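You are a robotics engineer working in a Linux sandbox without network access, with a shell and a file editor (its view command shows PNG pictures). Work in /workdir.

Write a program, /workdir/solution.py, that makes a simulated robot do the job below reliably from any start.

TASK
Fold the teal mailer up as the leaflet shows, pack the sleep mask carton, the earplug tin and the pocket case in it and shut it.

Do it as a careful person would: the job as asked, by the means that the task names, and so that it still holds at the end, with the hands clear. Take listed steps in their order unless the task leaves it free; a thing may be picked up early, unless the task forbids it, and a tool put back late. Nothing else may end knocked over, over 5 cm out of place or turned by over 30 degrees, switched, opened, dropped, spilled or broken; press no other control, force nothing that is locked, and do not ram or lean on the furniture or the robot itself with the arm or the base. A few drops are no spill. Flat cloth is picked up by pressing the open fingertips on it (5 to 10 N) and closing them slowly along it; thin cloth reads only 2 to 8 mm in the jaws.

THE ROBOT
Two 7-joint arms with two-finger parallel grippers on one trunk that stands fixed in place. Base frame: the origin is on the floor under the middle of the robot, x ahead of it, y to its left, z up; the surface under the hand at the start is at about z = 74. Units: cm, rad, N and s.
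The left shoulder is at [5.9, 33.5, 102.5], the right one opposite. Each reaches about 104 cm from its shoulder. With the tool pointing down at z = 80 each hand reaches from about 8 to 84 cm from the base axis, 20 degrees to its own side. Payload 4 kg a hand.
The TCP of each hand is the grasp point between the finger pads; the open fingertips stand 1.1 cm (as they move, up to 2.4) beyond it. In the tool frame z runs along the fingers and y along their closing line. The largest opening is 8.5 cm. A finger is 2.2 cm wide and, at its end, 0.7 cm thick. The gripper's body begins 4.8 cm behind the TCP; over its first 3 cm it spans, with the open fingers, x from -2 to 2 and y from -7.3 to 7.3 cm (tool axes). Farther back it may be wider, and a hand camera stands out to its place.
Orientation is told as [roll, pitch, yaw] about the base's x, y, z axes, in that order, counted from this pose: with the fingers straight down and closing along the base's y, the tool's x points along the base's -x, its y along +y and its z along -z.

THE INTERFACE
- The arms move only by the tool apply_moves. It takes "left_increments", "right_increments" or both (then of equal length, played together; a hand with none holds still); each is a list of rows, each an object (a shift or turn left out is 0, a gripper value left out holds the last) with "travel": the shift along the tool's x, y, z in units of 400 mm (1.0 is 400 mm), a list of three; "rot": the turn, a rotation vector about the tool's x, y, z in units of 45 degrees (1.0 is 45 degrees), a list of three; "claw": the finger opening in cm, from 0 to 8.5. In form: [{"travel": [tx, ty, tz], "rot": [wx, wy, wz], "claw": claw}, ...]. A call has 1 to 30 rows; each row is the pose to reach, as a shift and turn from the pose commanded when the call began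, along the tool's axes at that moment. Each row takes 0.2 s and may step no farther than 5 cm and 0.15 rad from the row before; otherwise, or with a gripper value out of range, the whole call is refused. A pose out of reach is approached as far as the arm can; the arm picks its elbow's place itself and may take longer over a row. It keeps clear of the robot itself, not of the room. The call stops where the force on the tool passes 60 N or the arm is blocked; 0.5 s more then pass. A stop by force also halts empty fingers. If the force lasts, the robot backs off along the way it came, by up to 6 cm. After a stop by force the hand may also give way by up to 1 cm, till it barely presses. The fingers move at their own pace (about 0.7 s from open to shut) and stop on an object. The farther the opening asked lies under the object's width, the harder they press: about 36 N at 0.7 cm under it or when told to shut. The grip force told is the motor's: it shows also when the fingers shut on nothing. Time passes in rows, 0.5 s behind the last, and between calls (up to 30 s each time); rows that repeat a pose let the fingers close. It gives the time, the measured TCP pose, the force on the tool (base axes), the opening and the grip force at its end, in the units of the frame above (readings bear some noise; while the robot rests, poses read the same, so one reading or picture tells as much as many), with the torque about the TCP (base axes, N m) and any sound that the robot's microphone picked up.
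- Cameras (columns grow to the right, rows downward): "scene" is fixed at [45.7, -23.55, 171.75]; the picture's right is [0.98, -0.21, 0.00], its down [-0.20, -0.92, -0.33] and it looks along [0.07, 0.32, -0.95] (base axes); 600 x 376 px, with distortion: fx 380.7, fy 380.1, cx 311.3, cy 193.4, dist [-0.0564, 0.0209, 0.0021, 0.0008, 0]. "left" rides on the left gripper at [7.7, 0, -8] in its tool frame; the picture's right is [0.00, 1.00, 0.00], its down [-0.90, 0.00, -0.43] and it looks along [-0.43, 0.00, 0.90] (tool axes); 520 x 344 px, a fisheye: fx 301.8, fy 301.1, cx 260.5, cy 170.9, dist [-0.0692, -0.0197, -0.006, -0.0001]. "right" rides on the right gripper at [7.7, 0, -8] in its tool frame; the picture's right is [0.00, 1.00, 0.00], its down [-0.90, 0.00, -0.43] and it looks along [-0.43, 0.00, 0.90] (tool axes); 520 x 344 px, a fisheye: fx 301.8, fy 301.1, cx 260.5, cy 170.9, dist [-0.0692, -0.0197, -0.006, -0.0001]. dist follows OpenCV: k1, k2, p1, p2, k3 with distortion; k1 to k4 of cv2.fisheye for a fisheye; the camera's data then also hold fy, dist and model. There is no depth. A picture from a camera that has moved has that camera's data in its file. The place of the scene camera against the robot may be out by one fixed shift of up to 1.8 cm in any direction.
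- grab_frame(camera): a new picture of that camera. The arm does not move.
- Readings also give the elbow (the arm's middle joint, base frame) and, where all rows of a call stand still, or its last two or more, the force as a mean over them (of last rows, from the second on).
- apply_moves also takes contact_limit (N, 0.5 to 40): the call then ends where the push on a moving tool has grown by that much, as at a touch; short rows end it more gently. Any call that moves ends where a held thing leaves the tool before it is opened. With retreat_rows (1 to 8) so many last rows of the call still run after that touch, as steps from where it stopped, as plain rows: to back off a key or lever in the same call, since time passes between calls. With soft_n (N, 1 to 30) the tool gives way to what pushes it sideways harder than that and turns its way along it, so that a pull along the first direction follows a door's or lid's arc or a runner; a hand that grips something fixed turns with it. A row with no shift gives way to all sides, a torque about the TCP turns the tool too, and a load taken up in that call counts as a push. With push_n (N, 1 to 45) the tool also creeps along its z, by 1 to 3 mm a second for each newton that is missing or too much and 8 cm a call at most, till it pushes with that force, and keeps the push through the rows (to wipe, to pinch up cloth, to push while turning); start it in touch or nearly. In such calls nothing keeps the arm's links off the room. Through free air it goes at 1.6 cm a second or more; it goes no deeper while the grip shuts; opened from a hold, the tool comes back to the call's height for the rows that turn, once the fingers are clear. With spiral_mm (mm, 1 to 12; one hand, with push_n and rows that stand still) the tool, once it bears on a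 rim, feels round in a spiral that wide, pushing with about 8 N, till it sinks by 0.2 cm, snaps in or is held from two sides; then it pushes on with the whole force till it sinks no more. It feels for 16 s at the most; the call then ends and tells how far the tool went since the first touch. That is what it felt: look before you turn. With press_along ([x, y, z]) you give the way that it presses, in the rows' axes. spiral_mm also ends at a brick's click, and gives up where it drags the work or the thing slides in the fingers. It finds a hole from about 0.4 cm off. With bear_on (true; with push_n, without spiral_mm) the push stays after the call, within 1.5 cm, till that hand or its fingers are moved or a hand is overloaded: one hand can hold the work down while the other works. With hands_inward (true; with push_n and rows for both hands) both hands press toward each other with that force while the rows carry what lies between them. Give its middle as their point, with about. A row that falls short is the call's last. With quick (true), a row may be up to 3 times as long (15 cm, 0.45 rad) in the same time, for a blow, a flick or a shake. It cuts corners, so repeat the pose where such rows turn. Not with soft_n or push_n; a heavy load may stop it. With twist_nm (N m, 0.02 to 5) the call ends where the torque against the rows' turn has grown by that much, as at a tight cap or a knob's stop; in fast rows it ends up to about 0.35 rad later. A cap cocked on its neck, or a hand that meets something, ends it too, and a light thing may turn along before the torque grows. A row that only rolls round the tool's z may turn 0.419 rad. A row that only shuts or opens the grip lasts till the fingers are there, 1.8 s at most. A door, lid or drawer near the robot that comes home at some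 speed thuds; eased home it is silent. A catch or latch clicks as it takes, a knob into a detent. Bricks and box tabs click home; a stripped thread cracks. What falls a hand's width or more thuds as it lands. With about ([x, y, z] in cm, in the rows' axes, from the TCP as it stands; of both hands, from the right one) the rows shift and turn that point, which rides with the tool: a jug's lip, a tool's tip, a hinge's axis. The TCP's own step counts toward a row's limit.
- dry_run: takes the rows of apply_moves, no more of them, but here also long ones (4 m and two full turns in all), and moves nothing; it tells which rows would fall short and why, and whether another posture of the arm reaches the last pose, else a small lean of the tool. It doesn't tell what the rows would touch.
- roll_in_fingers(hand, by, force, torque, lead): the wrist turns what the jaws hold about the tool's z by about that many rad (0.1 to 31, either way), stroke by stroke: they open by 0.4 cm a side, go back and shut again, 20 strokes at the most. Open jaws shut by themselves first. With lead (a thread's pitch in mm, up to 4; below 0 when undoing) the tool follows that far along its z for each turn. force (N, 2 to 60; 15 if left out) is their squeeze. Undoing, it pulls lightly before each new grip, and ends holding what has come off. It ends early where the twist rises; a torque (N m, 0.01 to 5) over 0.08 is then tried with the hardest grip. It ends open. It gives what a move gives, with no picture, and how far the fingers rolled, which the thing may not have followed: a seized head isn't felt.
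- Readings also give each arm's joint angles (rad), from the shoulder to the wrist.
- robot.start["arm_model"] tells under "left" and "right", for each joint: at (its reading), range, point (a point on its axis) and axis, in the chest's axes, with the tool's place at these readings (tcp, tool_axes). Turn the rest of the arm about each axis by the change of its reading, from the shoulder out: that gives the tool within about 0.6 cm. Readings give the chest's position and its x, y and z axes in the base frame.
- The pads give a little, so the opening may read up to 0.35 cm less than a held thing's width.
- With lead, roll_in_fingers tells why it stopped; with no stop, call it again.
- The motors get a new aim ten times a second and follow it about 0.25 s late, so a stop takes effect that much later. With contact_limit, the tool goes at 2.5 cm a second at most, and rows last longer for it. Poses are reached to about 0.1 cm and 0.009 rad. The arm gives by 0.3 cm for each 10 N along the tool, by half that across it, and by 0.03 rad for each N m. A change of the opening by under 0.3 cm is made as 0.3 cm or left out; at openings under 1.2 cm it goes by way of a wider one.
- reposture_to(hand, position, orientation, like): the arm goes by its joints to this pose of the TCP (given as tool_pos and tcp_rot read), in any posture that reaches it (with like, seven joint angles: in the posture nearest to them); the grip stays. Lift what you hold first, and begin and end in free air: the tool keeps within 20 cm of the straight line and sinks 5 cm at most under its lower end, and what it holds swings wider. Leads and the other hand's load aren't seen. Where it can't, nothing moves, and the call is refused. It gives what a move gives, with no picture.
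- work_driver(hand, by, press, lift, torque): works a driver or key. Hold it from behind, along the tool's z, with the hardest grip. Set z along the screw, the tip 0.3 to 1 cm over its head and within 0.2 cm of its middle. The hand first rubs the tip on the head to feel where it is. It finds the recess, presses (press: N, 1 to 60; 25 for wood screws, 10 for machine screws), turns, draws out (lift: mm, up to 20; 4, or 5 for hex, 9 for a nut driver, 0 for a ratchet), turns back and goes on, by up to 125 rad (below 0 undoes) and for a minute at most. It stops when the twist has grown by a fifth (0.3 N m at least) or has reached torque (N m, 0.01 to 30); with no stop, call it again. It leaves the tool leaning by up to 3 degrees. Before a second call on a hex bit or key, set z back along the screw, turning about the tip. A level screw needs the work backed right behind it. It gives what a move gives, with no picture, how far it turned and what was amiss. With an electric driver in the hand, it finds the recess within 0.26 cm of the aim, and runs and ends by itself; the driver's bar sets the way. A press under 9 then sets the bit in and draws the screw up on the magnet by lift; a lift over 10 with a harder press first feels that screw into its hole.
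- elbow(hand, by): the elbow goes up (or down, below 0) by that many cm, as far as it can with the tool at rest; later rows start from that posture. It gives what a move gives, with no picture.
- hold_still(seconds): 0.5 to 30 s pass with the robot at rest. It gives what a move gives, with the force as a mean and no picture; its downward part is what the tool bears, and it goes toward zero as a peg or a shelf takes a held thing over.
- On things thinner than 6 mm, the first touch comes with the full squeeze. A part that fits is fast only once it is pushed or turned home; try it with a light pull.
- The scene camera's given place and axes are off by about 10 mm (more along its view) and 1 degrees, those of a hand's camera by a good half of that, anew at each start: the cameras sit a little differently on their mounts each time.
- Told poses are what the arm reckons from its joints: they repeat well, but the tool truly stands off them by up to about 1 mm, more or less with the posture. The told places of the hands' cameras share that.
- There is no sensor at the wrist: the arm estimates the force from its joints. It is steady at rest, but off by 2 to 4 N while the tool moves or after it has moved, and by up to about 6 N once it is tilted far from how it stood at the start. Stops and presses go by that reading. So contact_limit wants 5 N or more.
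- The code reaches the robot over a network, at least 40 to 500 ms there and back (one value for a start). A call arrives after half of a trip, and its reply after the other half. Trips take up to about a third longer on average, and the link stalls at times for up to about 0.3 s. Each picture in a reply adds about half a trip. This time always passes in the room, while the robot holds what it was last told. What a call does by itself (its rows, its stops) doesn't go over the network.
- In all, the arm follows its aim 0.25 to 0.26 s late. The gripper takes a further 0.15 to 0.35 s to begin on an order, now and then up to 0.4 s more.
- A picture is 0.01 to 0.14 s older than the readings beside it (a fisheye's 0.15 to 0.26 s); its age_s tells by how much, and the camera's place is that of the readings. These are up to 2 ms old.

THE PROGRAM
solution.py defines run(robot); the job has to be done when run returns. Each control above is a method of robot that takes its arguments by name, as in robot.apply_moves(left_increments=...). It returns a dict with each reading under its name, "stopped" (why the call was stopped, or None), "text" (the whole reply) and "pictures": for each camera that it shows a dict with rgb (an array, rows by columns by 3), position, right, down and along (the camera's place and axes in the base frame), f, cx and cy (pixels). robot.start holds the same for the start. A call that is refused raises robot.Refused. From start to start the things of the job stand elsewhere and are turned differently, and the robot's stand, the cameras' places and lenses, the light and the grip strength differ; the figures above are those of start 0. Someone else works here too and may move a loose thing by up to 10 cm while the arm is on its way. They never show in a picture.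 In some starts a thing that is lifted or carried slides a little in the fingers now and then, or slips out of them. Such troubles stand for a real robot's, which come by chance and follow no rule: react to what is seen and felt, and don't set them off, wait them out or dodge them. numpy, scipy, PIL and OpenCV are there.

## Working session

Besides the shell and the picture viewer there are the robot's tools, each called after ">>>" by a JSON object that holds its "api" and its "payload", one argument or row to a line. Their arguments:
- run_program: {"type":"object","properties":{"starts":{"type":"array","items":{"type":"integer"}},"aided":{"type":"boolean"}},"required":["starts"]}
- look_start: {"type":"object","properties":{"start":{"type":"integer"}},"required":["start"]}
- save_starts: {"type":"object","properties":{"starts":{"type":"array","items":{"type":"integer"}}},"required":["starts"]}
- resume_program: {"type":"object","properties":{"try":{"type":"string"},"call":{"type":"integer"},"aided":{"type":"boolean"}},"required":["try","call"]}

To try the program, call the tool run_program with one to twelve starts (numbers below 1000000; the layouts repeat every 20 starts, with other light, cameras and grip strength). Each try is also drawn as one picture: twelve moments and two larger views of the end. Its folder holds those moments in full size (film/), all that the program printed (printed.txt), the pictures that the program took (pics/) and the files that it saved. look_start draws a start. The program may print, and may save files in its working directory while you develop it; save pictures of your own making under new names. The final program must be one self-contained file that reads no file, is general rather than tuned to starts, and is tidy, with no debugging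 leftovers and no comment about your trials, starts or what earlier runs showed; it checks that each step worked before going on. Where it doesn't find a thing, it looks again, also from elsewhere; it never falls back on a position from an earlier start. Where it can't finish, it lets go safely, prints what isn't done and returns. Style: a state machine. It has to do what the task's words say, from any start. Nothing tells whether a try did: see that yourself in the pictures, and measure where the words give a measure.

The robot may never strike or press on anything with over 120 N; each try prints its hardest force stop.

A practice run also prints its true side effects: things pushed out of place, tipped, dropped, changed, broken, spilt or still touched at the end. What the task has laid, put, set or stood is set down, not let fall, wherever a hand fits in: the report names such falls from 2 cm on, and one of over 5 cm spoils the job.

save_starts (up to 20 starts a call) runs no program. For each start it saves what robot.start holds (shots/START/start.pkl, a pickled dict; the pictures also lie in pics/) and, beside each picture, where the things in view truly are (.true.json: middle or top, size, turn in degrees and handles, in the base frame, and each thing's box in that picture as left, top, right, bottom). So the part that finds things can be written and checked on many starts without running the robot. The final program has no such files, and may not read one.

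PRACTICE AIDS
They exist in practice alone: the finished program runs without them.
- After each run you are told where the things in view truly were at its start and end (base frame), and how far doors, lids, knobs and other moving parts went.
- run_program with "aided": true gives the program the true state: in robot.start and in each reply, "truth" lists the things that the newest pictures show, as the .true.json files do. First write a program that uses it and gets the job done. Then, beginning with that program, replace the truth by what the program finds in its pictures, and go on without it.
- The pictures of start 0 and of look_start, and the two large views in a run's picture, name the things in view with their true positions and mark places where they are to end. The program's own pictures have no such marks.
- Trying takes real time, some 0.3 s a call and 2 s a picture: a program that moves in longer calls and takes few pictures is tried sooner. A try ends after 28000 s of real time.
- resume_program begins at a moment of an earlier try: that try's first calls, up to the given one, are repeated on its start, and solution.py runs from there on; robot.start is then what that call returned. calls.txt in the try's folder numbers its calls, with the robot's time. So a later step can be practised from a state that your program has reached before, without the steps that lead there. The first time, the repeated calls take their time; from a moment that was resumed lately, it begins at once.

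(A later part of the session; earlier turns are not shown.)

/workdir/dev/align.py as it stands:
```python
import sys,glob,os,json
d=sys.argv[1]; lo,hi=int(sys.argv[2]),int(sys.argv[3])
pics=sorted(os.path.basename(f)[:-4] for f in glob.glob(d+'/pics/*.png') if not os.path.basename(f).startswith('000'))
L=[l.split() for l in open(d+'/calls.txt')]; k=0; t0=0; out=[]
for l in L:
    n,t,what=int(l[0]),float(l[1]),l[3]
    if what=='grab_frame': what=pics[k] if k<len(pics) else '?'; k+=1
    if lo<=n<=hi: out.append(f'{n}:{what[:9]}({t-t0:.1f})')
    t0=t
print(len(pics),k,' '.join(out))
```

>>> {"api": "run_program", "payload": {
  "starts": [240,244,248,249,251,252,253,256,257,259]
}}

```text
start 240: the program ran to its end; ended at 1181 s after 463 calls; force stops 0; side effects: none; picture: runs/124_start240/film.png
truly, at the start (base frame, cm): teal mailer middle [48.2, 17.0, 74.1], turned -74.0 degrees; sleep mask carton middle [53.4, -15.0, 75.3], turned 28.0 degrees; teal mailer inside top [48.6, 17.1, 74.3], turned -74.0 degrees; earplug tin middle [56.7, -21.7, 75.3], turned 16.0 degrees; pocket case middle [60.1, -27.8, 75.3], turned 32.0 degrees; teal mailer left outer wall middle [45.0, 28.6, 74.1], turned to -0.0 degrees (shut 90.0, open 0.0); teal mailer left back ear middle [53.6, 29.9, 74.1], turned to 0.0 degrees (shut 90.0, open 0.0); teal mailer back wall middle [56.7, 19.4, 74.1], turned to -0.0 degrees (shut 90.0, open 0.0); teal mailer left wall top middle [44.0, 32.0, 74.1], turned to 0.0 degrees (shut 90.0, open 0.0); teal mailer left front ear middle [36.9, 25.3, 74.1], turned to -0.0 degrees (shut 90.0, open 0.0); teal mailer front wall middle [39.7, 14.7, 74.1], turned to 0.0 degrees (shut 90.0, open 0.0); teal mailer left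 inner wall middle [43.1, 35.3, 74.1], turned to 0.0 degrees (shut 90.0, open 0.0); order tray middle [56.5, -21.3, 74.5], turned 26.0 degrees; teal mailer left lid wing middle [62.3, 31.4, 74.1], turned to 0.0 degrees (shut 90.0, open 0.0); teal mailer lid middle [65.0, 21.7, 74.1], turned to -0.0 degrees (shut 90.0, open 0.0); teal mailer right back ear middle [59.5, 8.8, 74.1], turned to 0.0 degrees (shut 90.0, open 0.0)
truly, at the end (base frame, cm): order tray middle [56.5, -21.3, 74.5], turned 26.0 degrees; teal mailer left wall top middle [47.9, 18.3, 80.4], turned to 92.9 degrees (shut 90.0, open 0.0); teal mailer left outer wall middle [47.9, 18.6, 77.3], turned to 89.6 degrees (shut 90.0, open 0.0); teal mailer left lid wing middle [48.0, 17.5, 77.9], turned to 89.0 degrees (shut 90.0, open 0.0); teal mailer left inner wall middle [47.9, 17.9, 77.3], turned to 86.5 degrees (shut 90.0, open 0.0); teal mailer right wall top middle [47.8, 1.2, 80.4], turned to 93.0 degrees (shut 90.0, open 0.0)
truly, parts that move: teal mailer left outer wall turns from 90 (shut) to 0 (open) degrees: -0 at the start, -0 to 90.4 on the way, 89.6 at the end; teal mailer left back ear turns from 90 (shut) to 0 (open) degrees: 0 at the start, -19 to 153.2 on the way, 89.5 at the end; teal mailer back wall turns from 90 (shut) to 0 (open) degrees: -0 at the start, -0 to 147.1 on the way, 90.9 at the end; teal mailer left wall top turns from 90 (shut) to 0 (open) degrees: 0 at the start, -0.4 to 99.4 on the way, 92.9 at the end; teal mailer left front ear turns from 90 (shut) to 0 (open) degrees: -0 at the start, -60.4 to 156 on the way, 89.5 at the end; teal mailer front wall turns from 90 (shut) to 0 (open) degrees: 0 at the start, 0 to 155.5 on the way, 89.4 at the end; teal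 mailer left inner wall turns from 90 (shut) to 0 (open) degrees: 0 at the start, 0 to 102 on the way, 86.5 at the end; teal mailer left lid wing turns from 90 (shut) to 0 (open) degrees: 0 at the start, 0 to 169.5 on the way, 89 at the end
raise front wall: front stands at only 14 degrees
shut lid: the mailer does not look as expected
The mailer is folded, packed and shut.

start 244: the program ran to its end; ended at 872 s after 401 calls; force stops 0; side effects: none; picture: runs/124_start244/film.png
truly, at the start (base frame, cm): teal mailer middle [36.4, 22.9, 74.1], turned -107.0 degrees; sleep mask carton middle [57.2, -28.3, 75.3], turned -152.0 degrees; teal mailer inside top [36.7, 22.7, 74.3], turned -107.0 degrees; earplug tin middle [53.9, -21.6, 75.3], turned -164.0 degrees; pocket case middle [50.5, -15.4, 75.3], turned -148.0 degrees; teal mailer right back ear middle [41.4, 9.8, 74.1], turned to 0.0 degrees (shut 90.0, open 0.0); teal mailer back wall middle [44.8, 20.3, 74.1], turned to -0.0 degrees (shut 90.0, open 0.0); order tray middle [54.2, -22.0, 74.5], turned -154.0 degrees; teal mailer right lid wing middle [50.2, 8.2, 74.1], turned to 0.0 degrees (shut 90.0, open 0.0); teal mailer lid middle [53.0, 17.8, 74.1], turned to -0.0 degrees (shut 90.0, open 0.0); teal mailer right outer wall middle [32.9, 11.4, 74.1], turned to -0.0 degrees (shut 90.0, open 0.0); teal mailer right wall top middle [31.9, 8.0, 74.1], turned to 0.0 degrees (shut 90.0, open 0.0); teal mailer right inner wall middle [30.9, 4.8, 74.1], turned to 0.0 degrees (shut 90.0, open 0.0); teal mailer left back ear middle [47.8, 30.9, 74.1], turned to 0.0 degrees (shut 90.0, open 0.0); teal mailer tuck flap middle [61.0, 15.4, 74.1], turned to -0.0 degrees (shut 90.0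, open 0.0); teal mailer left lid wing middle [56.0, 27.4, 74.1], turned to 0.0 degrees (shut 90.0, open 0.0)
truly, at the end (base frame, cm): order tray middle [54.2, -22.0, 74.5], turned -154.0 degrees; teal mailer left wall top middle [44.9, 18.5, 80.4], turned to 92.9 degrees (shut 90.0, open 0.0); teal mailer left outer wall middle [44.9, 18.8, 77.3], turned to 89.6 degrees (shut 90.0, open 0.0); teal mailer left lid wing middle [45.0, 17.7, 77.9], turned to 89.0 degrees (shut 90.0, open 0.0); teal mailer left inner wall middle [44.9, 18.1, 77.3], turned to 86.4 degrees (shut 90.0, open 0.0)
truly, parts that move: teal mailer right back ear turns from 90 (shut) to 0 (open) degrees: 0 at the start, -19.3 to 152.9 on the way, 89.5 at the end; teal mailer back wall turns from 90 (shut) to 0 (open) degrees: -0 at the start, -0.2 to 147.5 on the way, 90.9 at the end; teal mailer right lid wing turns from 90 (shut) to 0 (open) degrees: 0 at the start, 0 to 169.6 on the way, 89 at the end; teal mailer lid turns from 90 (shut) to 0 (open) degrees: -0 at the start, -0 to 91.5 on the way, 91.5 at the end; teal mailer right outer wall turns from 90 (shut) to 0 (open) degrees: -0 at the start, -0 to 90.6 on the way, 89.6 at the end; teal mailer right wall top turns from 90 (shut) to 0 (open) degrees: 0 at the start, 0 to 99 on the way, 92.5 at the end; teal mailer right inner wall turns from 90 (shut) to 0 (open) degrees: 0 at the start, 0 to 110.1 on the way, 86.9 at the end; teal mailer left back ear turns from 90 (shut) to 0 (open) degrees: 0 at the start, -19.3 to 162.3 on the way, 89.6 at the end
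The mailer is folded, packed and shut.

start 248: the program ran to its end; ended at 897 s after 394 calls; force stops 0; side effects: none; picture: runs/124_start248/film.png
truly, at the start (base frame, cm): teal mailer middle [37.2, 19.8, 74.1], turned -117.0 degrees; sleep mask carton middle [41.5, -17.2, 75.3], turned 111.0 degrees; teal mailer inside top [37.6, 19.6, 74.3], turned -117.0 degrees; earplug tin middle [48.6, -14.8, 75.3], turned 99.0 degrees; pocket case middle [55.1, -12.1, 75.3], turned 115.0 degrees; teal mailer left back ear middle [49.9, 25.8, 74.1], turned to 0.0 degrees (shut 90.0, open 0.0); teal mailer back wall middle [45.1, 15.9, 74.1], turned to -0.0 degrees (shut 90.0, open 0.0); teal mailer left lid wing middle [57.3, 21.0, 74.1], turned to 0.0 degrees (shut 90.0, open 0.0); teal mailer lid middle [52.8, 12.0, 74.1], turned to -0.0 degrees (shut 90.0, open 0.0); teal mailer left outer wall middle [42.6, 30.6, 74.1], turned to -0.0 degrees (shut 90.0, open 0.0); teal mailer left wall top middle [44.1, 33.7, 74.1], turned to 0.0 degrees (shut 90.0, open 0.0); teal mailer left inner wall middle [45.7, 36.7, 74.1], turned to 0.0 degrees (shut 90.0, open 0.0); teal mailer tuck flap middle [60.2, 8.3, 74.1], turned to -0.0 degrees (shut 90.0, open 0.0); order tray middle [48.1, -14.9, 74.5], turned 109.0 degrees; teal mailer right back ear middle [40.0, 6.1, 74.1], turned to 0.0 degrees (shut 90.0, open 0.0); teal mailer right lid wing middle [48.4, 3.0, 74.1], turned to 0.0 degrees (shut 90.0, open 0.0)
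truly, at the end (base frame, cm): order tray middle [48.1, -14.9, 74.5], turned 109.0 degrees; teal mailer left wall top middle [44.6, 18.9, 80.4], turned to 93.6 degrees (shut 90.0, open 0.0); teal mailer left outer wall middle [44.6, 19.2, 77.3], turned to 89.6 degrees (shut 90.0, open 0.0); teal mailer left lid wing middle [44.8, 18.1, 77.9], turned to 89.0 degrees (shut 90.0, open 0.0); teal mailer left inner wall middle [44.6, 18.5, 77.3], turned to 85.7 degrees (shut 90.0, open 0.0)
truly, parts that move: teal mailer left back ear turns from 90 (shut) to 0 (open) degrees: 0 at the start, -19.9 to 153.7 on the way, 89.5 at the end; teal mailer back wall turns from 90 (shut) to 0 (open) degrees: -0 at the start, -0 to 147.7 on the way, 90.8 at the end; teal mailer left lid wing turns from 90 (shut) to 0 (open) degrees: 0 at the start, 0 to 169 on the way, 89 at the end; teal mailer lid turns from 90 (shut) to 0 (open) degrees: -0 at the start, -0 to 91.5 on the way, 91.5 at the end; teal mailer left outer wall turns from 90 (shut) to 0 (open) degrees: -0 at the start, -0 to 90.4 on the way, 89.6 at the end; teal mailer left wall top turns from 90 (shut) to 0 (open) degrees: 0 at the start, -0.5 to 99.3 on the way, 93.6 at the end; teal mailer left inner wall turns from 90 (shut) to 0 (open) degrees: 0 at the start, 0 to 108.2 on the way, 85.7 at the end; teal mailer tuck flap turns from 90 (shut) to 0 (open) degrees: -0 at the start, -0.3 to 114.9 on the way, 88.1 at the end
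The mailer is folded, packed and shut.

start 249: the program ran to its end; ended at 955 s after 406 calls; force stops 0; side effects: none; picture: runs/124_start249/film.png
truly, at the start (base frame, cm): teal mailer middle [40.2, 24.1, 74.1], turned -117.0 degrees; sleep mask carton middle [48.5, -7.1, 75.3], turned -11.0 degrees; teal mailer inside top [40.6, 23.9, 74.3], turned -117.0 degrees; earplug tin middle [46.8, -14.4, 75.3], turned -23.0 degrees; pocket case middle [45.6, -21.3, 75.3], turned -7.0 degrees; order tray middle [46.9, -13.9, 74.5], turned -13.0 degrees; teal mailer back wall middle [48.1, 20.1, 74.1], turned to -0.0 degrees (shut 90.0, open 0.0); teal mailer right back ear middle [43.0, 10.4, 74.1], turned to 0.0 degrees (shut 90.0, open 0.0); teal mailer right outer wall middle [34.8, 13.4, 74.1], turned to -0.0 degrees (shut 90.0, open 0.0); teal mailer right lid wing middle [51.3, 7.3, 74.1], turned to 0.0 degrees (shut 90.0, open 0.0); teal mailer right wall top middle [33.3, 10.3, 74.1], turned to 0.0 degrees (shut 90.0, open 0.0); teal mailer front wall middle [32.4, 28.1, 74.1], turned to 0.0 degrees (shut 90.0, open 0.0); teal mailer lid middle [55.8, 16.2, 74.1], turned to -0.0 degrees (shut 90.0, open 0.0); teal mailer right front ear middle [27.5, 18.2, 74.1], turned to -0.0 degrees (shut 90.0, open 0.0); teal mailer right inner wall middle [31.7, 7.2, 74.1], turned to 0.0 degrees (shut 90.0, open 0.0); teal mailer left back ear middle [52.9, 30.0, 74.1], turned to 0.0 degrees (shut 90.0, open 0.0)
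truly, at the end (base frame, cm): order tray middle [47.0, -14.1, 74.5], turned -14.0 degrees; teal mailer left wall top middle [44.8, 18.4, 80.4], turned to 93.2 degrees (shut 90.0, open 0.0); teal mailer left outer wall middle [44.8, 18.7, 77.3], turned to 89.6 degrees (shut 90.0, open 0.0); teal mailer left lid wing middle [45.0, 17.6, 77.9], turned to 89.0 degrees (shut 90.0, open 0.0); teal mailer left inner wall middle [44.8, 18.0, 77.3], turned to 86.2 degrees (shut 90.0, open 0.0); teal mailer right wall top middle [45.0, 1.3, 80.4], turned to 92.6 degrees (shut 90.0, open 0.0)
truly, parts that move: teal mailer back wall turns from 90 (shut) to 0 (open) degrees: -0 at the start, -0 to 146.6 on the way, 90.6 at the end; teal mailer right back ear turns from 90 (shut) to 0 (open) degrees: 0 at the start, -17.6 to 156 on the way, 89.5 at the end; teal mailer right outer wall turns from 90 (shut) to 0 (open) degrees: -0 at the start, -1.7 to 90.5 on the way, 89.6 at the end; teal mailer right lid wing turns from 90 (shut) to 0 (open) degrees: 0 at the start, 0 to 172 on the way, 89 at the end; teal mailer right wall top turns from 90 (shut) to 0 (open) degrees: 0 at the start, -0.2 to 99.2 on the way, 92.6 at the end; teal mailer front wall turns from 90 (shut) to 0 (open) degrees: 0 at the start, 0 to 156 on the way, 89.7 at the end; teal mailer lid turns from 90 (shut) to 0 (open) degrees: -0 at the start, -1.5 to 91.5 on the way, 91.5 at the end; teal mailer right front ear turns from 90 (shut) to 0 (open) degrees: -0 at the start, -62.2 to 158.2 on the way, 89.5 at the end
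The mailer is folded, packed and shut.

start 251: the program ran to its end; ended at 927 s after 423 calls; force stops 0; side effects: none; picture: runs/124_start251/film.png
truly, at the start (base frame, cm): teal mailer middle [48.5, 13.8, 74.1], turned -94.0 degrees; sleep mask carton middle [53.1, -23.8, 75.3], turned 148.0 degrees; teal mailer inside top [48.9, 13.8, 74.3], turned -94.0 degrees; earplug tin middle [57.2, -17.5, 75.3], turned 136.0 degrees; pocket case middle [60.8, -11.5, 75.3], turned 152.0 degrees; order tray middle [57.0, -17.9, 74.5], turned 146.0 degrees; teal mailer front wall middle [39.7, 14.5, 74.1], turned to 0.0 degrees (shut 90.0, open 0.0); teal mailer left front ear middle [40.6, 25.4, 74.1], turned to -0.0 degrees (shut 90.0, open 0.0); teal mailer left outer wall middle [49.4, 25.8, 74.1], turned to -0.0 degrees (shut 90.0, open 0.0); teal mailer left wall top middle [49.6, 29.3, 74.1], turned to 0.0 degrees (shut 90.0, open 0.0); teal mailer right front ear middle [39.0, 3.5, 74.1], turned to -0.0 degrees (shut 90.0, open 0.0); teal mailer back wall middle [57.3, 13.2, 74.1], turned to -0.0 degrees (shut 90.0, open 0.0); teal mailer right inner wall middle [47.1, -5.0, 74.1], turned to 0.0 degrees (shut 90.0, open 0.0); teal mailer left inner wall middle [49.9, 32.7, 74.1], turned to 0.0 degrees (shut 90.0, open 0.0); teal mailer left back ear middle [57.9, 24.2, 74.1], turned to 0.0 degrees (shut 90.0, open 0.0); teal mailer right outer wall middle [47.6, 1.9, 74.1], turned to -0.0 degrees (shut 90.0, open 0.0)
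truly, at the end (base frame, cm): order tray middle [57.0, -17.9, 74.5], turned 146.0 degrees; teal mailer left wall top middle [46.7, 18.3, 80.4], turned to 93.0 degrees (shut 90.0, open 0.0); teal mailer left outer wall middle [46.7, 18.7, 77.3], turned to 89.6 degrees (shut 90.0, open 0.0); teal mailer left lid wing middle [46.8, 17.6, 77.9], turned to 89.0 degrees (shut 90.0, open 0.0); teal mailer left inner wall middle [46.7, 18.0, 77.3], turned to 86.4 degrees (shut 90.0, open 0.0)
truly, parts that move: teal mailer front wall turns from 90 (shut) to 0 (open) degrees: 0 at the start, 0 to 153.5 on the way, 89.3 at the end; teal mailer left front ear turns from 90 (shut) to 0 (open) degrees: -0 at the start, -54 to 153.9 on the way, 89.5 at the end; teal mailer left outer wall turns from 90 (shut) to 0 (open) degrees: -0 at the start, -0 to 90.4 on the way, 89.6 at the end; teal mailer left wall top turns from 90 (shut) to 0 (open) degrees: 0 at the start, -0.4 to 99.4 on the way, 93 at the end; teal mailer right front ear turns from 90 (shut) to 0 (open) degrees: -0 at the start, -54 to 165 on the way, 89.5 at the end; teal mailer back wall turns from 90 (shut) to 0 (open) degrees: -0 at the start, -0 to 146.7 on the way, 91.1 at the end; teal mailer right inner wall turns from 90 (shut) to 0 (open) degrees: 0 at the start, 0 to 103.7 on the way, 86.6 at the end; teal mailer left inner wall turns from 90 (shut) to 0 (open) degrees: 0 at the start, 0 to 104.1 on the way, 86.4 at the end
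pack (case): the case is not in the jaws
The mailer is folded, packed and shut.

start 252: the program ran to its end; ended at 1108 s after 428 calls; force stops 0; side effects: none; picture: runs/124_start252/film.png
truly, at the start (base frame, cm): teal mailer middle [39.8, 23.8, 74.1], turned -118.0 degrees; sleep mask carton middle [63.2, -11.2, 75.3], turned -94.0 degrees; teal mailer inside top [40.1, 23.7, 74.3], turned -118.0 degrees; earplug tin middle [55.7, -10.4, 75.3], turned -106.0 degrees; pocket case middle [48.7, -10.0, 75.3], turned -90.0 degrees; teal mailer left back ear middle [52.6, 29.5, 74.1], turned to 0.0 degrees (shut 90.0, open 0.0); teal mailer left wall top middle [47.0, 37.5, 74.1], turned to 0.0 degrees (shut 90.0, open 0.0); teal mailer left outer wall middle [45.4, 34.5, 74.1], turned to -0.0 degrees (shut 90.0, open 0.0); teal mailer left inner wall middle [48.6, 40.6, 74.1], turned to 0.0 degrees (shut 90.0, open 0.0); teal mailer left lid wing middle [59.9, 24.6, 74.1], turned to 0.0 degrees (shut 90.0, open 0.0); order tray middle [56.2, -10.5, 74.5], turned -96.0 degrees; teal mailer back wall middle [47.6, 19.7, 74.1], turned to -0.0 degrees (shut 90.0, open 0.0); teal mailer left front ear middle [37.2, 37.6, 74.1], turned to -0.0 degrees (shut 90.0, open 0.0); teal mailer lid middle [55.2, 15.7, 74.1], turned to -0.0 degrees (shut 90.0, open 0.0); teal mailer front wall middle [32.0, 27.9, 74.1], turned to 0.0 degrees (shut 90.0, open 0.0); teal mailer tuck flap middle [62.5, 11.9, 74.1], turned to -0.0 degrees (shut 90.0, open 0.0)
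truly, at the end (base frame, cm): teal mailer left wall top middle [44.4, 18.5, 80.4], turned to 93.0 degrees (shut 90.0, open 0.0); teal mailer left outer wall middle [44.4, 18.9, 77.3], turned to 89.6 degrees (shut 90.0, open 0.0); teal mailer left lid wing middle [44.6, 17.8, 77.9], turned to 89.0 degrees (shut 90.0, open 0.0); teal mailer left inner wall middle [44.4, 18.1, 77.3], turned to 86.4 degrees (shut 90.0, open 0.0); order tray middle [56.2, -10.5, 74.5], turned -96.0 degrees
truly, parts that move: teal mailer left back ear turns from 90 (shut) to 0 (open) degrees: 0 at the start, -19.7 to 156.1 on the way, 89.5 at the end; teal mailer left wall top turns from 90 (shut) to 0 (open) degrees: 0 at the start, -0.5 to 99.3 on the way, 93 at the end; teal mailer left outer wall turns from 90 (shut) to 0 (open) degrees: -0 at the start, -0 to 90.4 on the way, 89.6 at the end; teal mailer left inner wall turns from 90 (shut) to 0 (open) degrees: 0 at the start, 0 to 109.7 on the way, 86.4 at the end; teal mailer left lid wing turns from 90 (shut) to 0 (open) degrees: 0 at the start, 0 to 171.9 on the way, 89 at the end; teal mailer back wall turns from 90 (shut) to 0 (open) degrees: -0 at the start, -0.2 to 147.6 on the way, 90.8 at the end; teal mailer left front ear turns from 90 (shut) to 0 (open) degrees: -0 at the start, -62.4 to 155.4 on the way, 89.6 at the end; teal mailer lid turns from 90 (shut) to 0 (open) degrees: -0 at the start, -0.1 to 91.5 on the way, 91.5 at the end
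The mailer is folded, packed and shut.

start 253: the program ran to its end; ended at 1001 s after 456 calls; force stops 0; side effects: none; picture: runs/124_start253/film.png
truly, at the start (base frame, cm): teal mailer middle [44.3, 32.7, 74.1], turned -88.0 degrees; sleep mask carton middle [38.2, -14.4, 75.3], turned 110.0 degrees; teal mailer inside top [44.7, 32.7, 74.3], turned -88.0 degrees; earplug tin middle [45.4, -12.2, 75.3], turned 98.0 degrees; pocket case middle [51.9, -9.6, 75.3], turned 114.0 degrees; order tray middle [44.9, -12.3, 74.5], turned 108.0 degrees; teal mailer back wall middle [53.1, 33.1, 74.1], turned to -0.0 degrees (shut 90.0, open 0.0); teal mailer left back ear middle [52.5, 44.1, 74.1], turned to 0.0 degrees (shut 90.0, open 0.0); teal mailer lid middle [61.7, 33.4, 74.1], turned to -0.0 degrees (shut 90.0, open 0.0); teal mailer left lid wing middle [61.4, 43.4, 74.1], turned to 0.0 degrees (shut 90.0, open 0.0); teal mailer left outer wall middle [43.8, 44.7, 74.1], turned to -0.0 degrees (shut 90.0, open 0.0); teal mailer left wall top middle [43.7, 48.2, 74.1], turned to 0.0 degrees (shut 90.0, open 0.0); teal mailer tuck flap middle [70.0, 33.7, 74.1], turned to -0.0 degrees (shut 90.0, open 0.0); teal mailer right back ear middle [53.4, 22.1, 74.1], turned to 0.0 degrees (shut 90.0, open 0.0); teal mailer right lid wing middle [62.1, 23.4, 74.1], turned to 0.0 degrees (shut 90.0, open 0.0); teal mailer left inner wall middle [43.6, 51.6, 74.1], turned to 0.0 degrees (shut 90.0, open 0.0)
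truly, at the end (base frame, cm): order tray middle [44.9, -12.3, 74.5], turned 108.0 degrees; teal mailer left wall top middle [45.3, 18.4, 80.4], turned to 92.9 degrees (shut 90.0, open 0.0); teal mailer left outer wall middle [45.3, 18.7, 77.3], turned to 89.6 degrees (shut 90.0, open 0.0); teal mailer left lid wing middle [45.4, 17.6, 78.0], turned to 89.0 degrees (shut 90.0, open 0.0); teal mailer left inner wall middle [45.3, 18.0, 77.3], turned to 86.4 degrees (shut 90.0, open 0.0); teal mailer right wall top middle [44.9, 1.3, 80.4], turned to 92.4 degrees (shut 90.0, open 0.0)
truly, parts that move: teal mailer back wall turns from 90 (shut) to 0 (open) degrees: -0 at the start, -0 to 148 on the way, 90.6 at the end; teal mailer left back ear turns from 90 (shut) to 0 (open) degrees: 0 at the start, -20.6 to 156.3 on the way, 89.5 at the end; teal mailer lid turns from 90 (shut) to 0 (open) degrees: -0 at the start, -0 to 90.9 on the way, 90.9 at the end; teal mailer left lid wing turns from 90 (shut) to 0 (open) degrees: 0 at the start, 0 to 170.8 on the way, 89 at the end; teal mailer left outer wall turns from 90 (shut) to 0 (open) degrees: -0 at the start, -0 to 90.4 on the way, 89.6 at the end; teal mailer left wall top turns from 90 (shut) to 0 (open) degrees: 0 at the start, -0.5 to 99.4 on the way, 92.9 at the end; teal mailer tuck flap turns from 90 (shut) to 0 (open) degrees: -0 at the start, -1.1 to 110.5 on the way, 88.7 at the end; teal mailer right back ear turns from 90 (shut) to 0 (open) degrees: 0 at the start, -20.6 to 150.5 on the way, 89.5 at the end
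pack (tin): the tin is not in the jaws
The mailer is folded, packed and shut.

start 256: the program ran to its end; ended at 943 s after 399 calls; force stops 0; side effects: none; picture: runs/124_start256/film.png
truly, at the start (base frame, cm): teal mailer middle [39.5, 10.4, 74.1], turned -46.0 degrees; sleep mask carton middle [45.2, -20.4, 75.3], turned -115.0 degrees; teal mailer inside top [39.8, 10.7, 74.3], turned -46.0 degrees; earplug tin middle [38.5, -17.0, 75.3], turned -127.0 degrees; pocket case middle [32.1, -14.1, 75.3], turned -111.0 degrees; order tray middle [39.0, -17.2, 74.5], turned -117.0 degrees; teal mailer lid middle [52.1, 22.5, 74.1], turned to -0.0 degrees (shut 90.0, open 0.0); teal mailer back wall middle [45.9, 16.5, 74.1], turned to -0.0 degrees (shut 90.0, open 0.0); teal mailer right lid wing middle [59.1, 15.3, 74.1], turned to 0.0 degrees (shut 90.0, open 0.0); teal mailer left lid wing middle [45.2, 29.8, 74.1], turned to 0.0 degrees (shut 90.0, open 0.0); teal mailer tuck flap middle [58.1, 28.2, 74.1], turned to -0.0 degrees (shut 90.0, open 0.0); teal mailer right back ear middle [53.4, 8.5, 74.1], turned to 0.0 degrees (shut 90.0, open 0.0); teal mailer left back ear middle [38.2, 24.4, 74.1], turned to 0.0 degrees (shut 90.0, open 0.0); teal mailer right inner wall middle [52.6, -3.2, 74.1], turned to 0.0 degrees (shut 90.0, open 0.0); teal mailer right front ear middle [40.9, -3.5, 74.1], turned to -0.0 degrees (shut 90.0, open 0.0); teal mailer right wall top middle [50.3, -0.7, 74.1], turned to 0.0 degrees (shut 90.0, open 0.0)
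truly, at the end (base frame, cm): order tray middle [39.0, -17.2, 74.5], turned -117.0 degrees; teal mailer left wall top middle [44.7, 18.2, 80.4], turned to 93.0 degrees (shut 90.0, open 0.0); teal mailer left outer wall middle [44.7, 18.5, 77.3], turned to 89.6 degrees (shut 90.0, open 0.0); teal mailer left lid wing middle [44.9, 17.4, 77.9], turned to 89.0 degrees (shut 90.0, open 0.0); teal mailer left inner wall middle [44.7, 17.8, 77.3], turned to 86.4 degrees (shut 90.0, open 0.0); teal mailer right wall top middle [45.5, 1.2, 80.4], turned to 92.7 degrees (shut 90.0, open 0.0)
truly, parts that move: teal mailer lid turns from 90 (shut) to 0 (open) degrees: -0 at the start, -0.1 to 91.5 on the way, 91.5 at the end; teal mailer back wall turns from 90 (shut) to 0 (open) degrees: -0 at the start, -0 to 147.5 on the way, 90.9 at the end; teal mailer right lid wing turns from 90 (shut) to 0 (open) degrees: 0 at the start, 0 to 165.1 on the way, 89 at the end; teal mailer left lid wing turns from 90 (shut) to 0 (open) degrees: 0 at the start, 0 to 172 on the way, 89 at the end; teal mailer tuck flap turns from 90 (shut) to 0 (open) degrees: -0 at the start, -0.9 to 109.2 on the way, 88.1 at the end; teal mailer right back ear turns from 90 (shut) to 0 (open) degrees: 0 at the start, -19.8 to 154.6 on the way, 89.5 at the end; teal mailer left back ear turns from 90 (shut) to 0 (open) degrees: 0 at the start, -19.8 to 155 on the way, 89.5 at the end; teal mailer right inner wall turns from 90 (shut) to 0 (open) degrees: 0 at the start, 0 to 109.1 on the way, 86.6 at the end
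The mailer is folded, packed and shut.

start 257: the program ran to its end; ended at 977 s after 423 calls; force stops 0; side effects: none; picture: runs/124_start257/film.png
truly, at the start (base frame, cm): teal mailer middle [44.0, 22.2, 74.1], turned -112.0 degrees; sleep mask carton middle [45.9, -11.6, 75.3], turned 106.0 degrees; teal mailer inside top [44.4, 22.0, 74.3], turned -112.0 degrees; earplug tin middle [53.2, -9.8, 75.3], turned 94.0 degrees; pocket case middle [59.9, -7.7, 75.3], turned 110.0 degrees; order tray middle [52.7, -9.9, 74.5], turned 104.0 degrees; teal mailer left outer wall middle [48.4, 33.3, 74.1], turned to -0.0 degrees (shut 90.0, open 0.0); teal mailer left front ear middle [40.0, 35.6, 74.1], turned to -0.0 degrees (shut 90.0, open 0.0); teal mailer left wall top middle [49.7, 36.5, 74.1], turned to 0.0 degrees (shut 90.0, open 0.0); teal mailer front wall middle [35.8, 25.4, 74.1], turned to 0.0 degrees (shut 90.0, open 0.0); teal mailer left back ear middle [56.1, 29.2, 74.1], turned to 0.0 degrees (shut 90.0, open 0.0); teal mailer left inner wall middle [51.0, 39.7, 74.1], turned to 0.0 degrees (shut 90.0, open 0.0); teal mailer back wall middle [52.2, 18.9, 74.1], turned to -0.0 degrees (shut 90.0, open 0.0); teal mailer left lid wing middle [63.9, 25.0, 74.1], turned to 0.0 degrees (shut 90.0, open 0.0); teal mailer right outer wall middle [39.5, 11.0, 74.1], turned to -0.0 degrees (shut 90.0, open 0.0); teal mailer right front ear middle [31.9, 15.2, 74.1], turned to -0.0 degrees (shut 90.0, open 0.0)
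truly, at the end (base frame, cm): teal mailer left wall top middle [45.7, 18.3, 80.4], turned to 94.4 degrees (shut 90.0, open 0.0); teal mailer left outer wall middle [45.7, 18.6, 77.3], turned to 89.6 degrees (shut 90.0, open 0.0); teal mailer left lid wing middle [45.9, 17.5, 77.9], turned to 88.7 degrees (shut 90.0, open 0.0); order tray middle [52.7, -9.9, 74.5], turned 104.0 degrees; teal mailer left inner wall middle [45.7, 17.9, 77.3], turned to 85.3 degrees (shut 90.0, open 0.0); teal mailer right wall top middle [45.9, 1.3, 80.4], turned to 92.6 degrees (shut 90.0, open 0.0)
truly, parts that move: teal mailer left outer wall turns from 90 (shut) to 0 (open) degrees: -0 at the start, -0 to 90.4 on the way, 89.6 at the end; teal mailer left front ear turns from 90 (shut) to 0 (open) degrees: -0 at the start, -56.7 to 153.9 on the way, 89.5 at the end; teal mailer left wall top turns from 90 (shut) to 0 (open) degrees: 0 at the start, -0.4 to 99.3 on the way, 94.4 at the end; teal mailer front wall turns from 90 (shut) to 0 (open) degrees: 0 at the start, 0 to 154.3 on the way, 89.8 at the end; teal mailer left back ear turns from 90 (shut) to 0 (open) degrees: 0 at the start, -19.7 to 154.6 on the way, 89.5 at the end; teal mailer left inner wall turns from 90 (shut) to 0 (open) degrees: 0 at the start, 0 to 103.6 on the way, 85.3 at the end; teal mailer back wall turns from 90 (shut) to 0 (open) degrees: -0 at the start, -0 to 147.5 on the way, 90.7 at the end; teal mailer left lid wing turns from 90 (shut) to 0 (open) degrees: 0 at the start, 0 to 163.4 on the way, 88.7 at the end
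The mailer is folded, packed and shut.

start 259: the program ran to its end; ended at 886 s after 394 calls; force stops 0; side effects: none; picture: runs/124_start259/film.png
truly, at the start (base frame, cm): teal mailer middle [42.0, 17.9, 74.1], turned -117.0 degrees; sleep mask carton middle [52.5, -22.4, 75.3], turned -110.0 degrees; teal mailer inside top [42.4, 17.7, 74.3], turned -117.0 degrees; earplug tin middle [45.5, -19.6, 75.3], turned -122.0 degrees; pocket case middle [38.9, -17.4, 75.3], turned -106.0 degrees; teal mailer left back ear middle [54.7, 23.8, 74.1], turned to 0.0 degrees (shut 90.0, open 0.0); teal mailer left outer wall middle [47.4, 28.6, 74.1], turned to -0.0 degrees (shut 90.0, open 0.0); teal mailer back wall middle [49.9, 14.0, 74.1], turned to -0.0 degrees (shut 90.0, open 0.0); teal mailer left wall top middle [49.0, 31.7, 74.1], turned to 0.0 degrees (shut 90.0, open 0.0); teal mailer left inner wall middle [50.5, 34.8, 74.1], turned to 0.0 degrees (shut 90.0, open 0.0); teal mailer left lid wing middle [62.1, 19.0, 74.1], turned to 0.0 degrees (shut 90.0, open 0.0); teal mailer left front ear middle [39.2, 31.6, 74.1], turned to -0.0 degrees (shut 90.0, open 0.0); teal mailer lid middle [57.6, 10.1, 74.1], turned to -0.0 degrees (shut 90.0, open 0.0); teal mailer front wall middle [34.2, 21.9, 74.1], turned to 0.0 degrees (shut 90.0, open 0.0); teal mailer right back ear middle [44.8, 4.2, 74.1], turned to 0.0 degrees (shut 90.0, open 0.0); teal mailer right outer wall middle [36.6, 7.2, 74.1], turned to -0.0 degrees (shut 90.0, open 0.0)
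truly, at the end (base frame, cm): order tray middle [46.0, -19.8, 74.5], turned -112.0 degrees; teal mailer left wall top middle [44.8, 18.4, 80.4], turned to 93.9 degrees (shut 90.0, open 0.0); teal mailer left outer wall middle [44.8, 18.7, 77.3], turned to 89.6 degrees (shut 90.0, open 0.0); teal mailer left lid wing middle [44.9, 17.6, 78.0], turned to 88.4 degrees (shut 90.0, open 0.0); teal mailer left inner wall middle [44.8, 18.1, 77.3], turned to 86.0 degrees (shut 90.0, open 0.0); teal mailer right wall top middle [44.9, 1.4, 80.4], turned to 93.2 degrees (shut 90.0, open 0.0)
truly, parts that move: teal mailer left back ear turns from 90 (shut) to 0 (open) degrees: 0 at the start, -19 to 154.8 on the way, 89.5 at the end; teal mailer left outer wall turns from 90 (shut) to 0 (open) degrees: -0 at the start, -0 to 90.4 on the way, 89.6 at the end; teal mailer back wall turns from 90 (shut) to 0 (open) degrees: -0 at the start, -0 to 147.3 on the way, 90.7 at the end; teal mailer left wall top turns from 90 (shut) to 0 (open) degrees: 0 at the start, -0.4 to 99.4 on the way, 93.9 at the end; teal mailer left inner wall turns from 90 (shut) to 0 (open) degrees: 0 at the start, 0 to 108.8 on the way, 86 at the end; teal mailer left lid wing turns from 90 (shut) to 0 (open) degrees: 0 at the start, 0 to 168.7 on the way, 88.4 at the end; teal mailer left front ear turns from 90 (shut) to 0 (open) degrees: -0 at the start, -60.1 to 152.7 on the way, 89.5 at the end; teal mailer lid turns from 90 (shut) to 0 (open) degrees: -0 at the start, -0 to 91.1 on the way, 91.1 at the end
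The mailer is folded, packed and shut.
```

```bash
cd /workdir; cmp solution.py tmp/solution_124.py && echo "final build in place"; python3 - <<'E'
import glob,cv2,numpy as np,os
def fix(f):
    b=cv2.imread(f); return np.clip((b/np.percentile(b,90))**0.7*215,0,255).astype('u1')
tiles=[]
for d in sorted(glob.glob('runs/124_start*')):
    L=sorted(glob.glob(d+'/pics/*_left.png')); k=-6 if d.endswith('240') else -3
    t=np.hstack([cv2.resize(fix(f)[40:250,130:400],None,fx=0.95,fy=0.95) for f in (L[k],L[-1])]); cv2.putText(t,d[-3:],(2,14),0,0.5,(0,0,255),2); tiles.append(t)
while len(tiles)%3: tiles.append(tiles[0]*0)
cv2.imwrite('tmp/m2.png',np.vstack([np.hstack(tiles[i:i+3]) for i in range(0,len(tiles),3)]))
E
python3 dev/align.py runs/124_start251 345 395; python3 dev/align.py runs/124_start253 340 400
```

```text
final build in place
77 77 345:apply_mov(1.0) 346:apply_mov(5.4) 347:394_right(0.1) 348:apply_mov(3.1) 349:396_right(0.1) 350:apply_mov(3.2) 351:398_right(0.1) 352:apply_mov(1.2) 353:apply_mov(1.4) 354:401_right(0.2) 355:apply_mov(1.4) 356:apply_mov(1.6) 357:apply_mov(2.0) 358:apply_mov(1.3) 359:apply_mov(3.7) 360:apply_mov(4.3) 361:apply_mov(1.3) 362:apply_mov(2.6) 363:apply_mov(1.4) 364:apply_mov(3.4) 365:412_left(0.1) 366:413_right(0.2) 367:apply_mov(3.7) 368:reposture(1.3) 369:reposture(0.8) 370:apply_mov(2.1) 371:apply_mov(4.2) 372:apply_mov(1.6) 373:apply_mov(6.2) 374:apply_mov(3.4) 375:apply_mov(1.1) 376:apply_mov(1.4) 377:apply_mov(2.2) 378:apply_mov(2.0) 379:427_left(0.2) 380:428_right(0.1) 381:apply_mov(3.0) 382:reposture(1.0) 383:reposture(1.3) 384:apply_mov(2.3) 385:apply_mov(3.0) 386:apply_mov(1.4) 387:apply_mov(5.3) 388:apply_mov(3.2) 389:apply_mov(1.1) 390:apply_mov(1.4) 391:apply_mov(1.6) 392:apply_mov(2.1) 393:442_left(0.1) 394:443_right(0.2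) 395:apply_mov(3.0)
83 83 340:384_right(0.0) 341:apply_mov(1.5) 342:apply_mov(1.3) 343:388_right(0.1) 344:apply_mov(1.8) 345:apply_mov(1.6) 346:apply_mov(1.9) 347:apply_mov(1.2) 348:apply_mov(3.6) 349:apply_mov(4.3) 350:apply_mov(1.3) 351:apply_mov(2.4) 352:apply_mov(1.4) 353:apply_mov(3.2) 354:399_left(0.1) 355:400_right(0.1) 356:apply_mov(2.9) 357:reposture(1.1) 358:reposture(2.5) 359:apply_mov(1.0) 360:apply_mov(0.7) 361:apply_mov(3.0) 362:407_right(0.1) 363:apply_mov(3.1) 364:409_right(0.0) 365:apply_mov(3.3) 366:412_right(0.1) 367:apply_mov(4.5) 368:apply_mov(1.8) 369:apply_mov(2.8) 370:apply_mov(1.3) 371:apply_mov(1.3) 372:apply_mov(1.9) 373:419_left(0.1) 374:420_right(0.1) 375:apply_mov(3.1) 376:apply_mov(2.3) 377:apply_mov(1.6) 378:424_right(0.1) 379:apply_mov(1.3) 380:apply_mov(1.6) 381:apply_mov(1.2) 382:apply_mov(1.1) 383:apply_mov(4.8) 384:apply_mov(4.2) 385:apply_mov(1.3) 386:apply_mov(2.3) 387:apply_mov(1.9) 388:apply_mov(3.4) 389:436_left(0.1) 390:437_right(0.1) 391:apply_mov(3.2) 392:reposture(0.9) 393:reposture(2.8) 394:apply_mov(4.0) 395:apply_mov(1.8) 396:apply_mov(2.8) 397:apply_mov(1.1) 398:apply_mov(1.2) 399:apply_mov(2.2) 400:447_left(0.1)
```

View /workdir/tmp/m2.png

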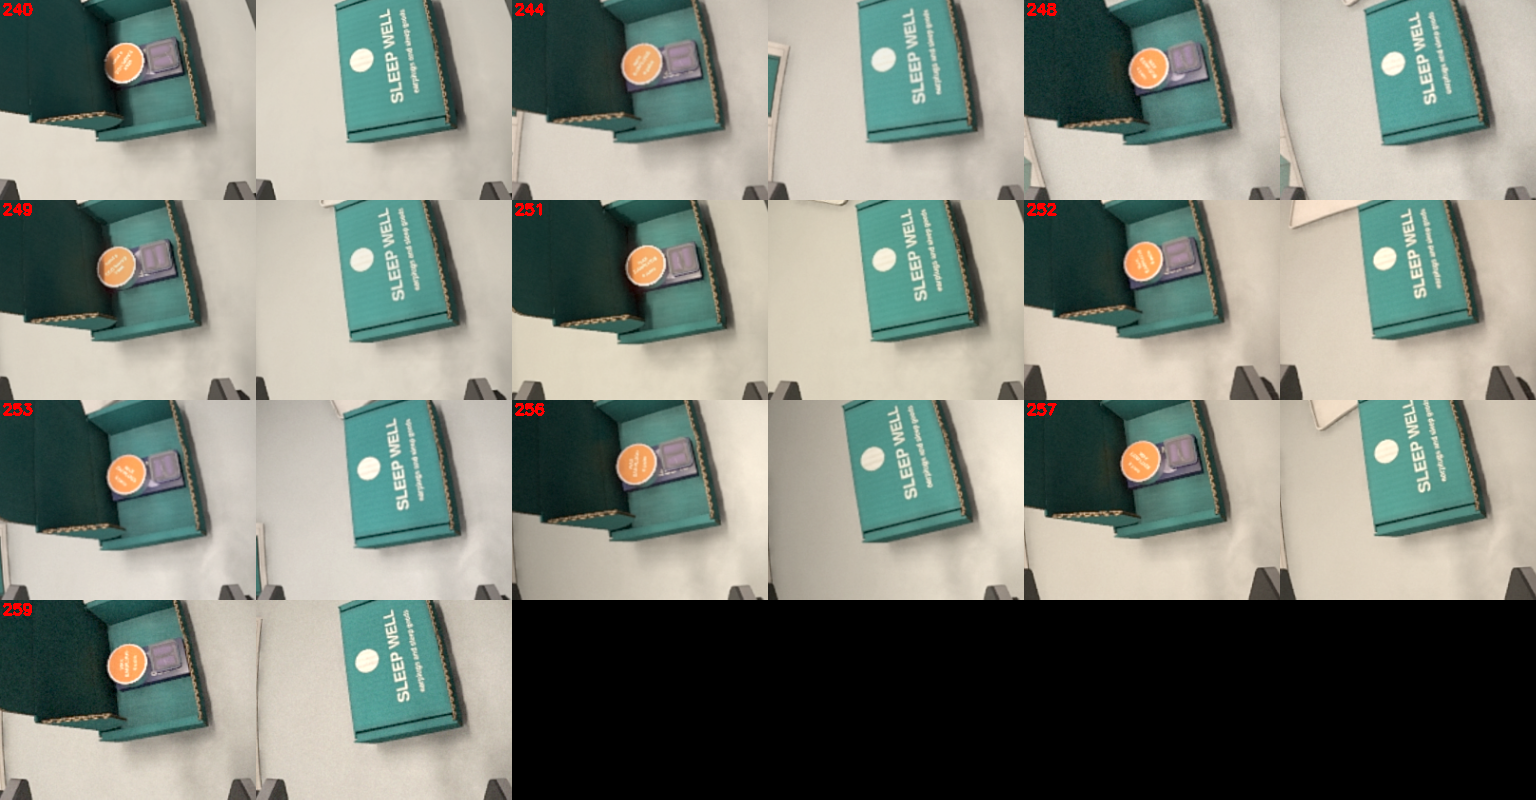

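```bash
cd /workdir; python3 dev/align.py runs/124_start251 308 347; python3 dev/align.py runs/124_start253 292 340; ls runs/124_start240/pics | grep png | tail -10 | tr '\n' ' '
```

```text
77 77 308:apply_mov(0.9) 309:apply_mov(3.0) 310:355_right(0.1) 311:apply_mov(3.1) 312:357_right(0.1) 313:apply_mov(3.1) 314:359_right(0.2) 315:apply_mov(1.3) 316:apply_mov(1.5) 317:362_right(0.1) 318:apply_mov(1.3) 319:apply_mov(1.6) 320:apply_mov(1.3) 321:apply_mov(1.2) 322:apply_mov(0.8) 323:apply_mov(1.6) 324:apply_mov(1.3) 325:apply_mov(1.7) 326:apply_mov(1.8) 327:apply_mov(4.0) 328:apply_mov(1.0) 329:reposture(0.8) 330:reposture(1.0) 331:apply_mov(3.4) 332:378_left(0.1) 333:379_right(0.2) 334:apply_mov(2.2) 335:381_left(0.2) 336:382_right(0.3) 337:apply_mov(2.8) 338:apply_mov(1.0) 339:apply_mov(4.4) 340:386_right(0.1) 341:apply_mov(3.0) 342:388_right(0.1) 343:apply_mov(3.1) 344:390_right(0.1) 345:apply_mov(1.0) 346:apply_mov(5.4) 347:394_right(0.1)
83 83 292:335_right(0.1) 293:apply_mov(2.9) 294:reposture(0.9) 295:reposture(2.7) 296:apply_mov(1.1) 297:apply_mov(0.8) 298:apply_mov(3.0) 299:342_right(0.0) 300:apply_mov(3.1) 301:344_right(0.1) 302:apply_mov(3.3) 303:346_right(0.1) 304:apply_mov(1.4) 305:apply_mov(1.4) 306:349_right(0.1) 307:apply_mov(1.3) 308:apply_mov(1.6) 309:apply_mov(1.2) 310:apply_mov(1.1) 311:apply_mov(0.9) 312:apply_mov(1.5) 313:apply_mov(1.3) 314:apply_mov(1.6) 315:apply_mov(1.9) 316:apply_mov(3.8) 317:apply_mov(1.0) 318:reposture(0.8) 319:reposture(1.4) 320:apply_mov(2.8) 321:365_left(0.1) 322:366_right(0.1) 323:apply_mov(1.5) 324:368_left(0.1) 325:369_right(0.2) 326:apply_mov(2.6) 327:apply_mov(0.8) 328:apply_mov(3.6) 329:373_right(0.1) 330:apply_mov(3.0) 331:375_right(0.1) 332:apply_mov(3.2) 333:377_right(0.1) 334:apply_mov(0.9) 335:apply_mov(5.4) 336:380_right(0.1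) 337:apply_mov(3.0) 338:382_right(0.1) 339:apply_mov(3.3) 340:384_right(0.0)
449_left.png 450_right.png 479_left.png 480_right.png 492_left.png 493_right.png 495_left.png 496_right.png 515_left.png 516_right.png 
```

```bash
cd /workdir; python3 - <<'E'
import cv2,numpy as np
t=[]
for s,n in ((251,'357_right'),(251,'388_right'),(240,'479_left'),(253,'344_right'),(253,'375_right'),(240,'515_left')):
    b=cv2.imread(f'runs/124_start{s}/pics/{n}.png'); b=np.clip((b/np.percentile(b,90))**0.7*215,0,255).astype('u1'); cv2.putText(b,f'{s} {n}',(2,14),0,0.5,(0,0,255),2); t.append(b)
cv2.imwrite('tmp/m.png',np.vstack([np.hstack(t[:3]),np.hstack(t[3:])]))
E
grep -n -i "trial\|start [0-9]\|debug\|TODO" solution.py; tail -5 solution.py
```

```text
447:    def score(trial):
448:        placed = place_panels(trial)
451:        total = -10 * sum(((trial[k] - start[k]) / spans[k]) ** 2 for k in spans)
462:                trial = {**state, key: value}
464:                if possible and abs(value - start[key]) <= 1.2 * span and (gain := score(trial)) > best:
465:                    state, best = trial, gain
567:    trials = []
570:        trial = flat_blank(*(middle - offset)[:2], yaw)
571:        trials.append(fit_outline(pictures, trial, {"yaw": 18, "x": 5, "y": 5}))
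572:    return fit_outline(pictures, max(trials, key=lambda trial: trial[1])[0], {"yaw": 8, "x": 3, "y": 3})[0]
644:    trials = []
651:        trials.append((match.max(), *grid[24:-24, 24:-24].reshape(-1, 3)[match.argmax(), :2], yaw, top))
666:    place = vec(*max(trials)[1:])
        arms.rest(*HAND)


def run(robot):
    Job(robot).run()
```

View /workdir/tmp/m.png

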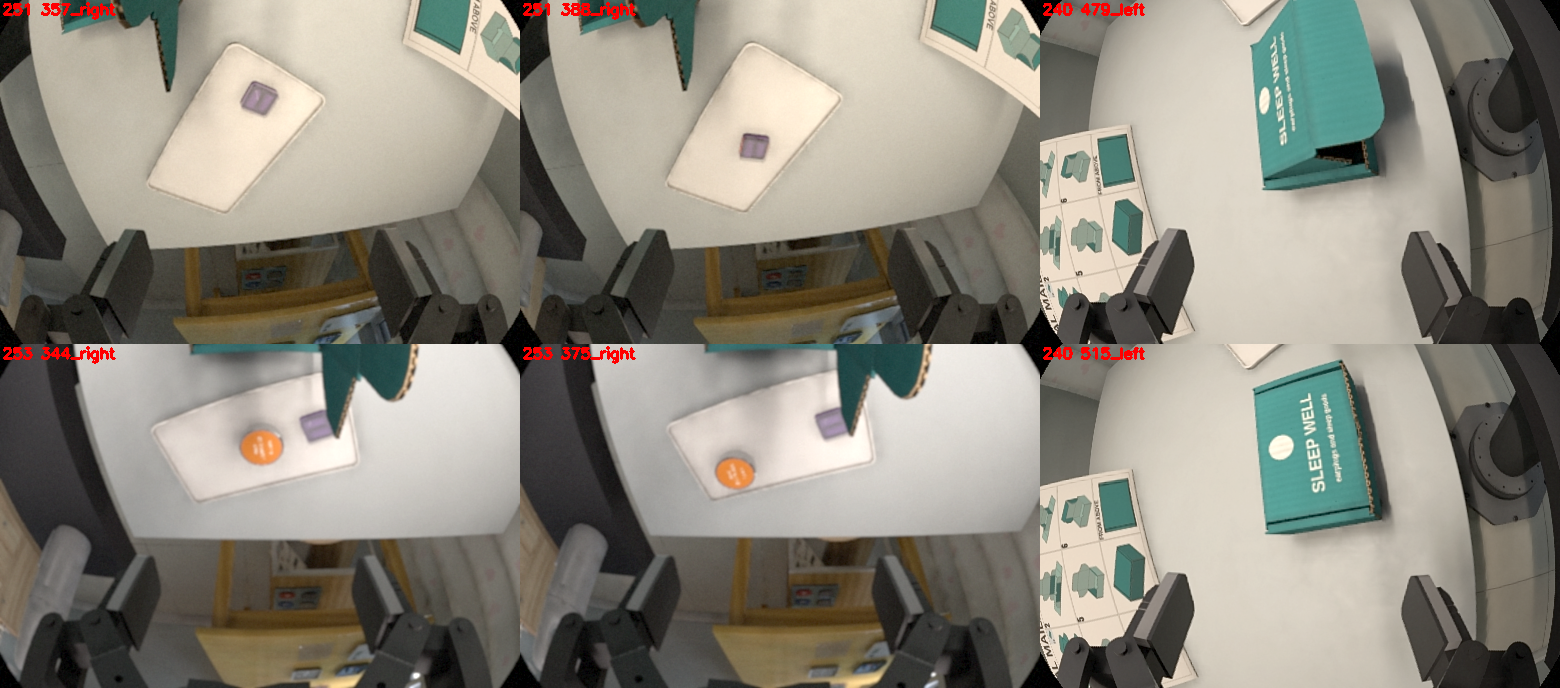

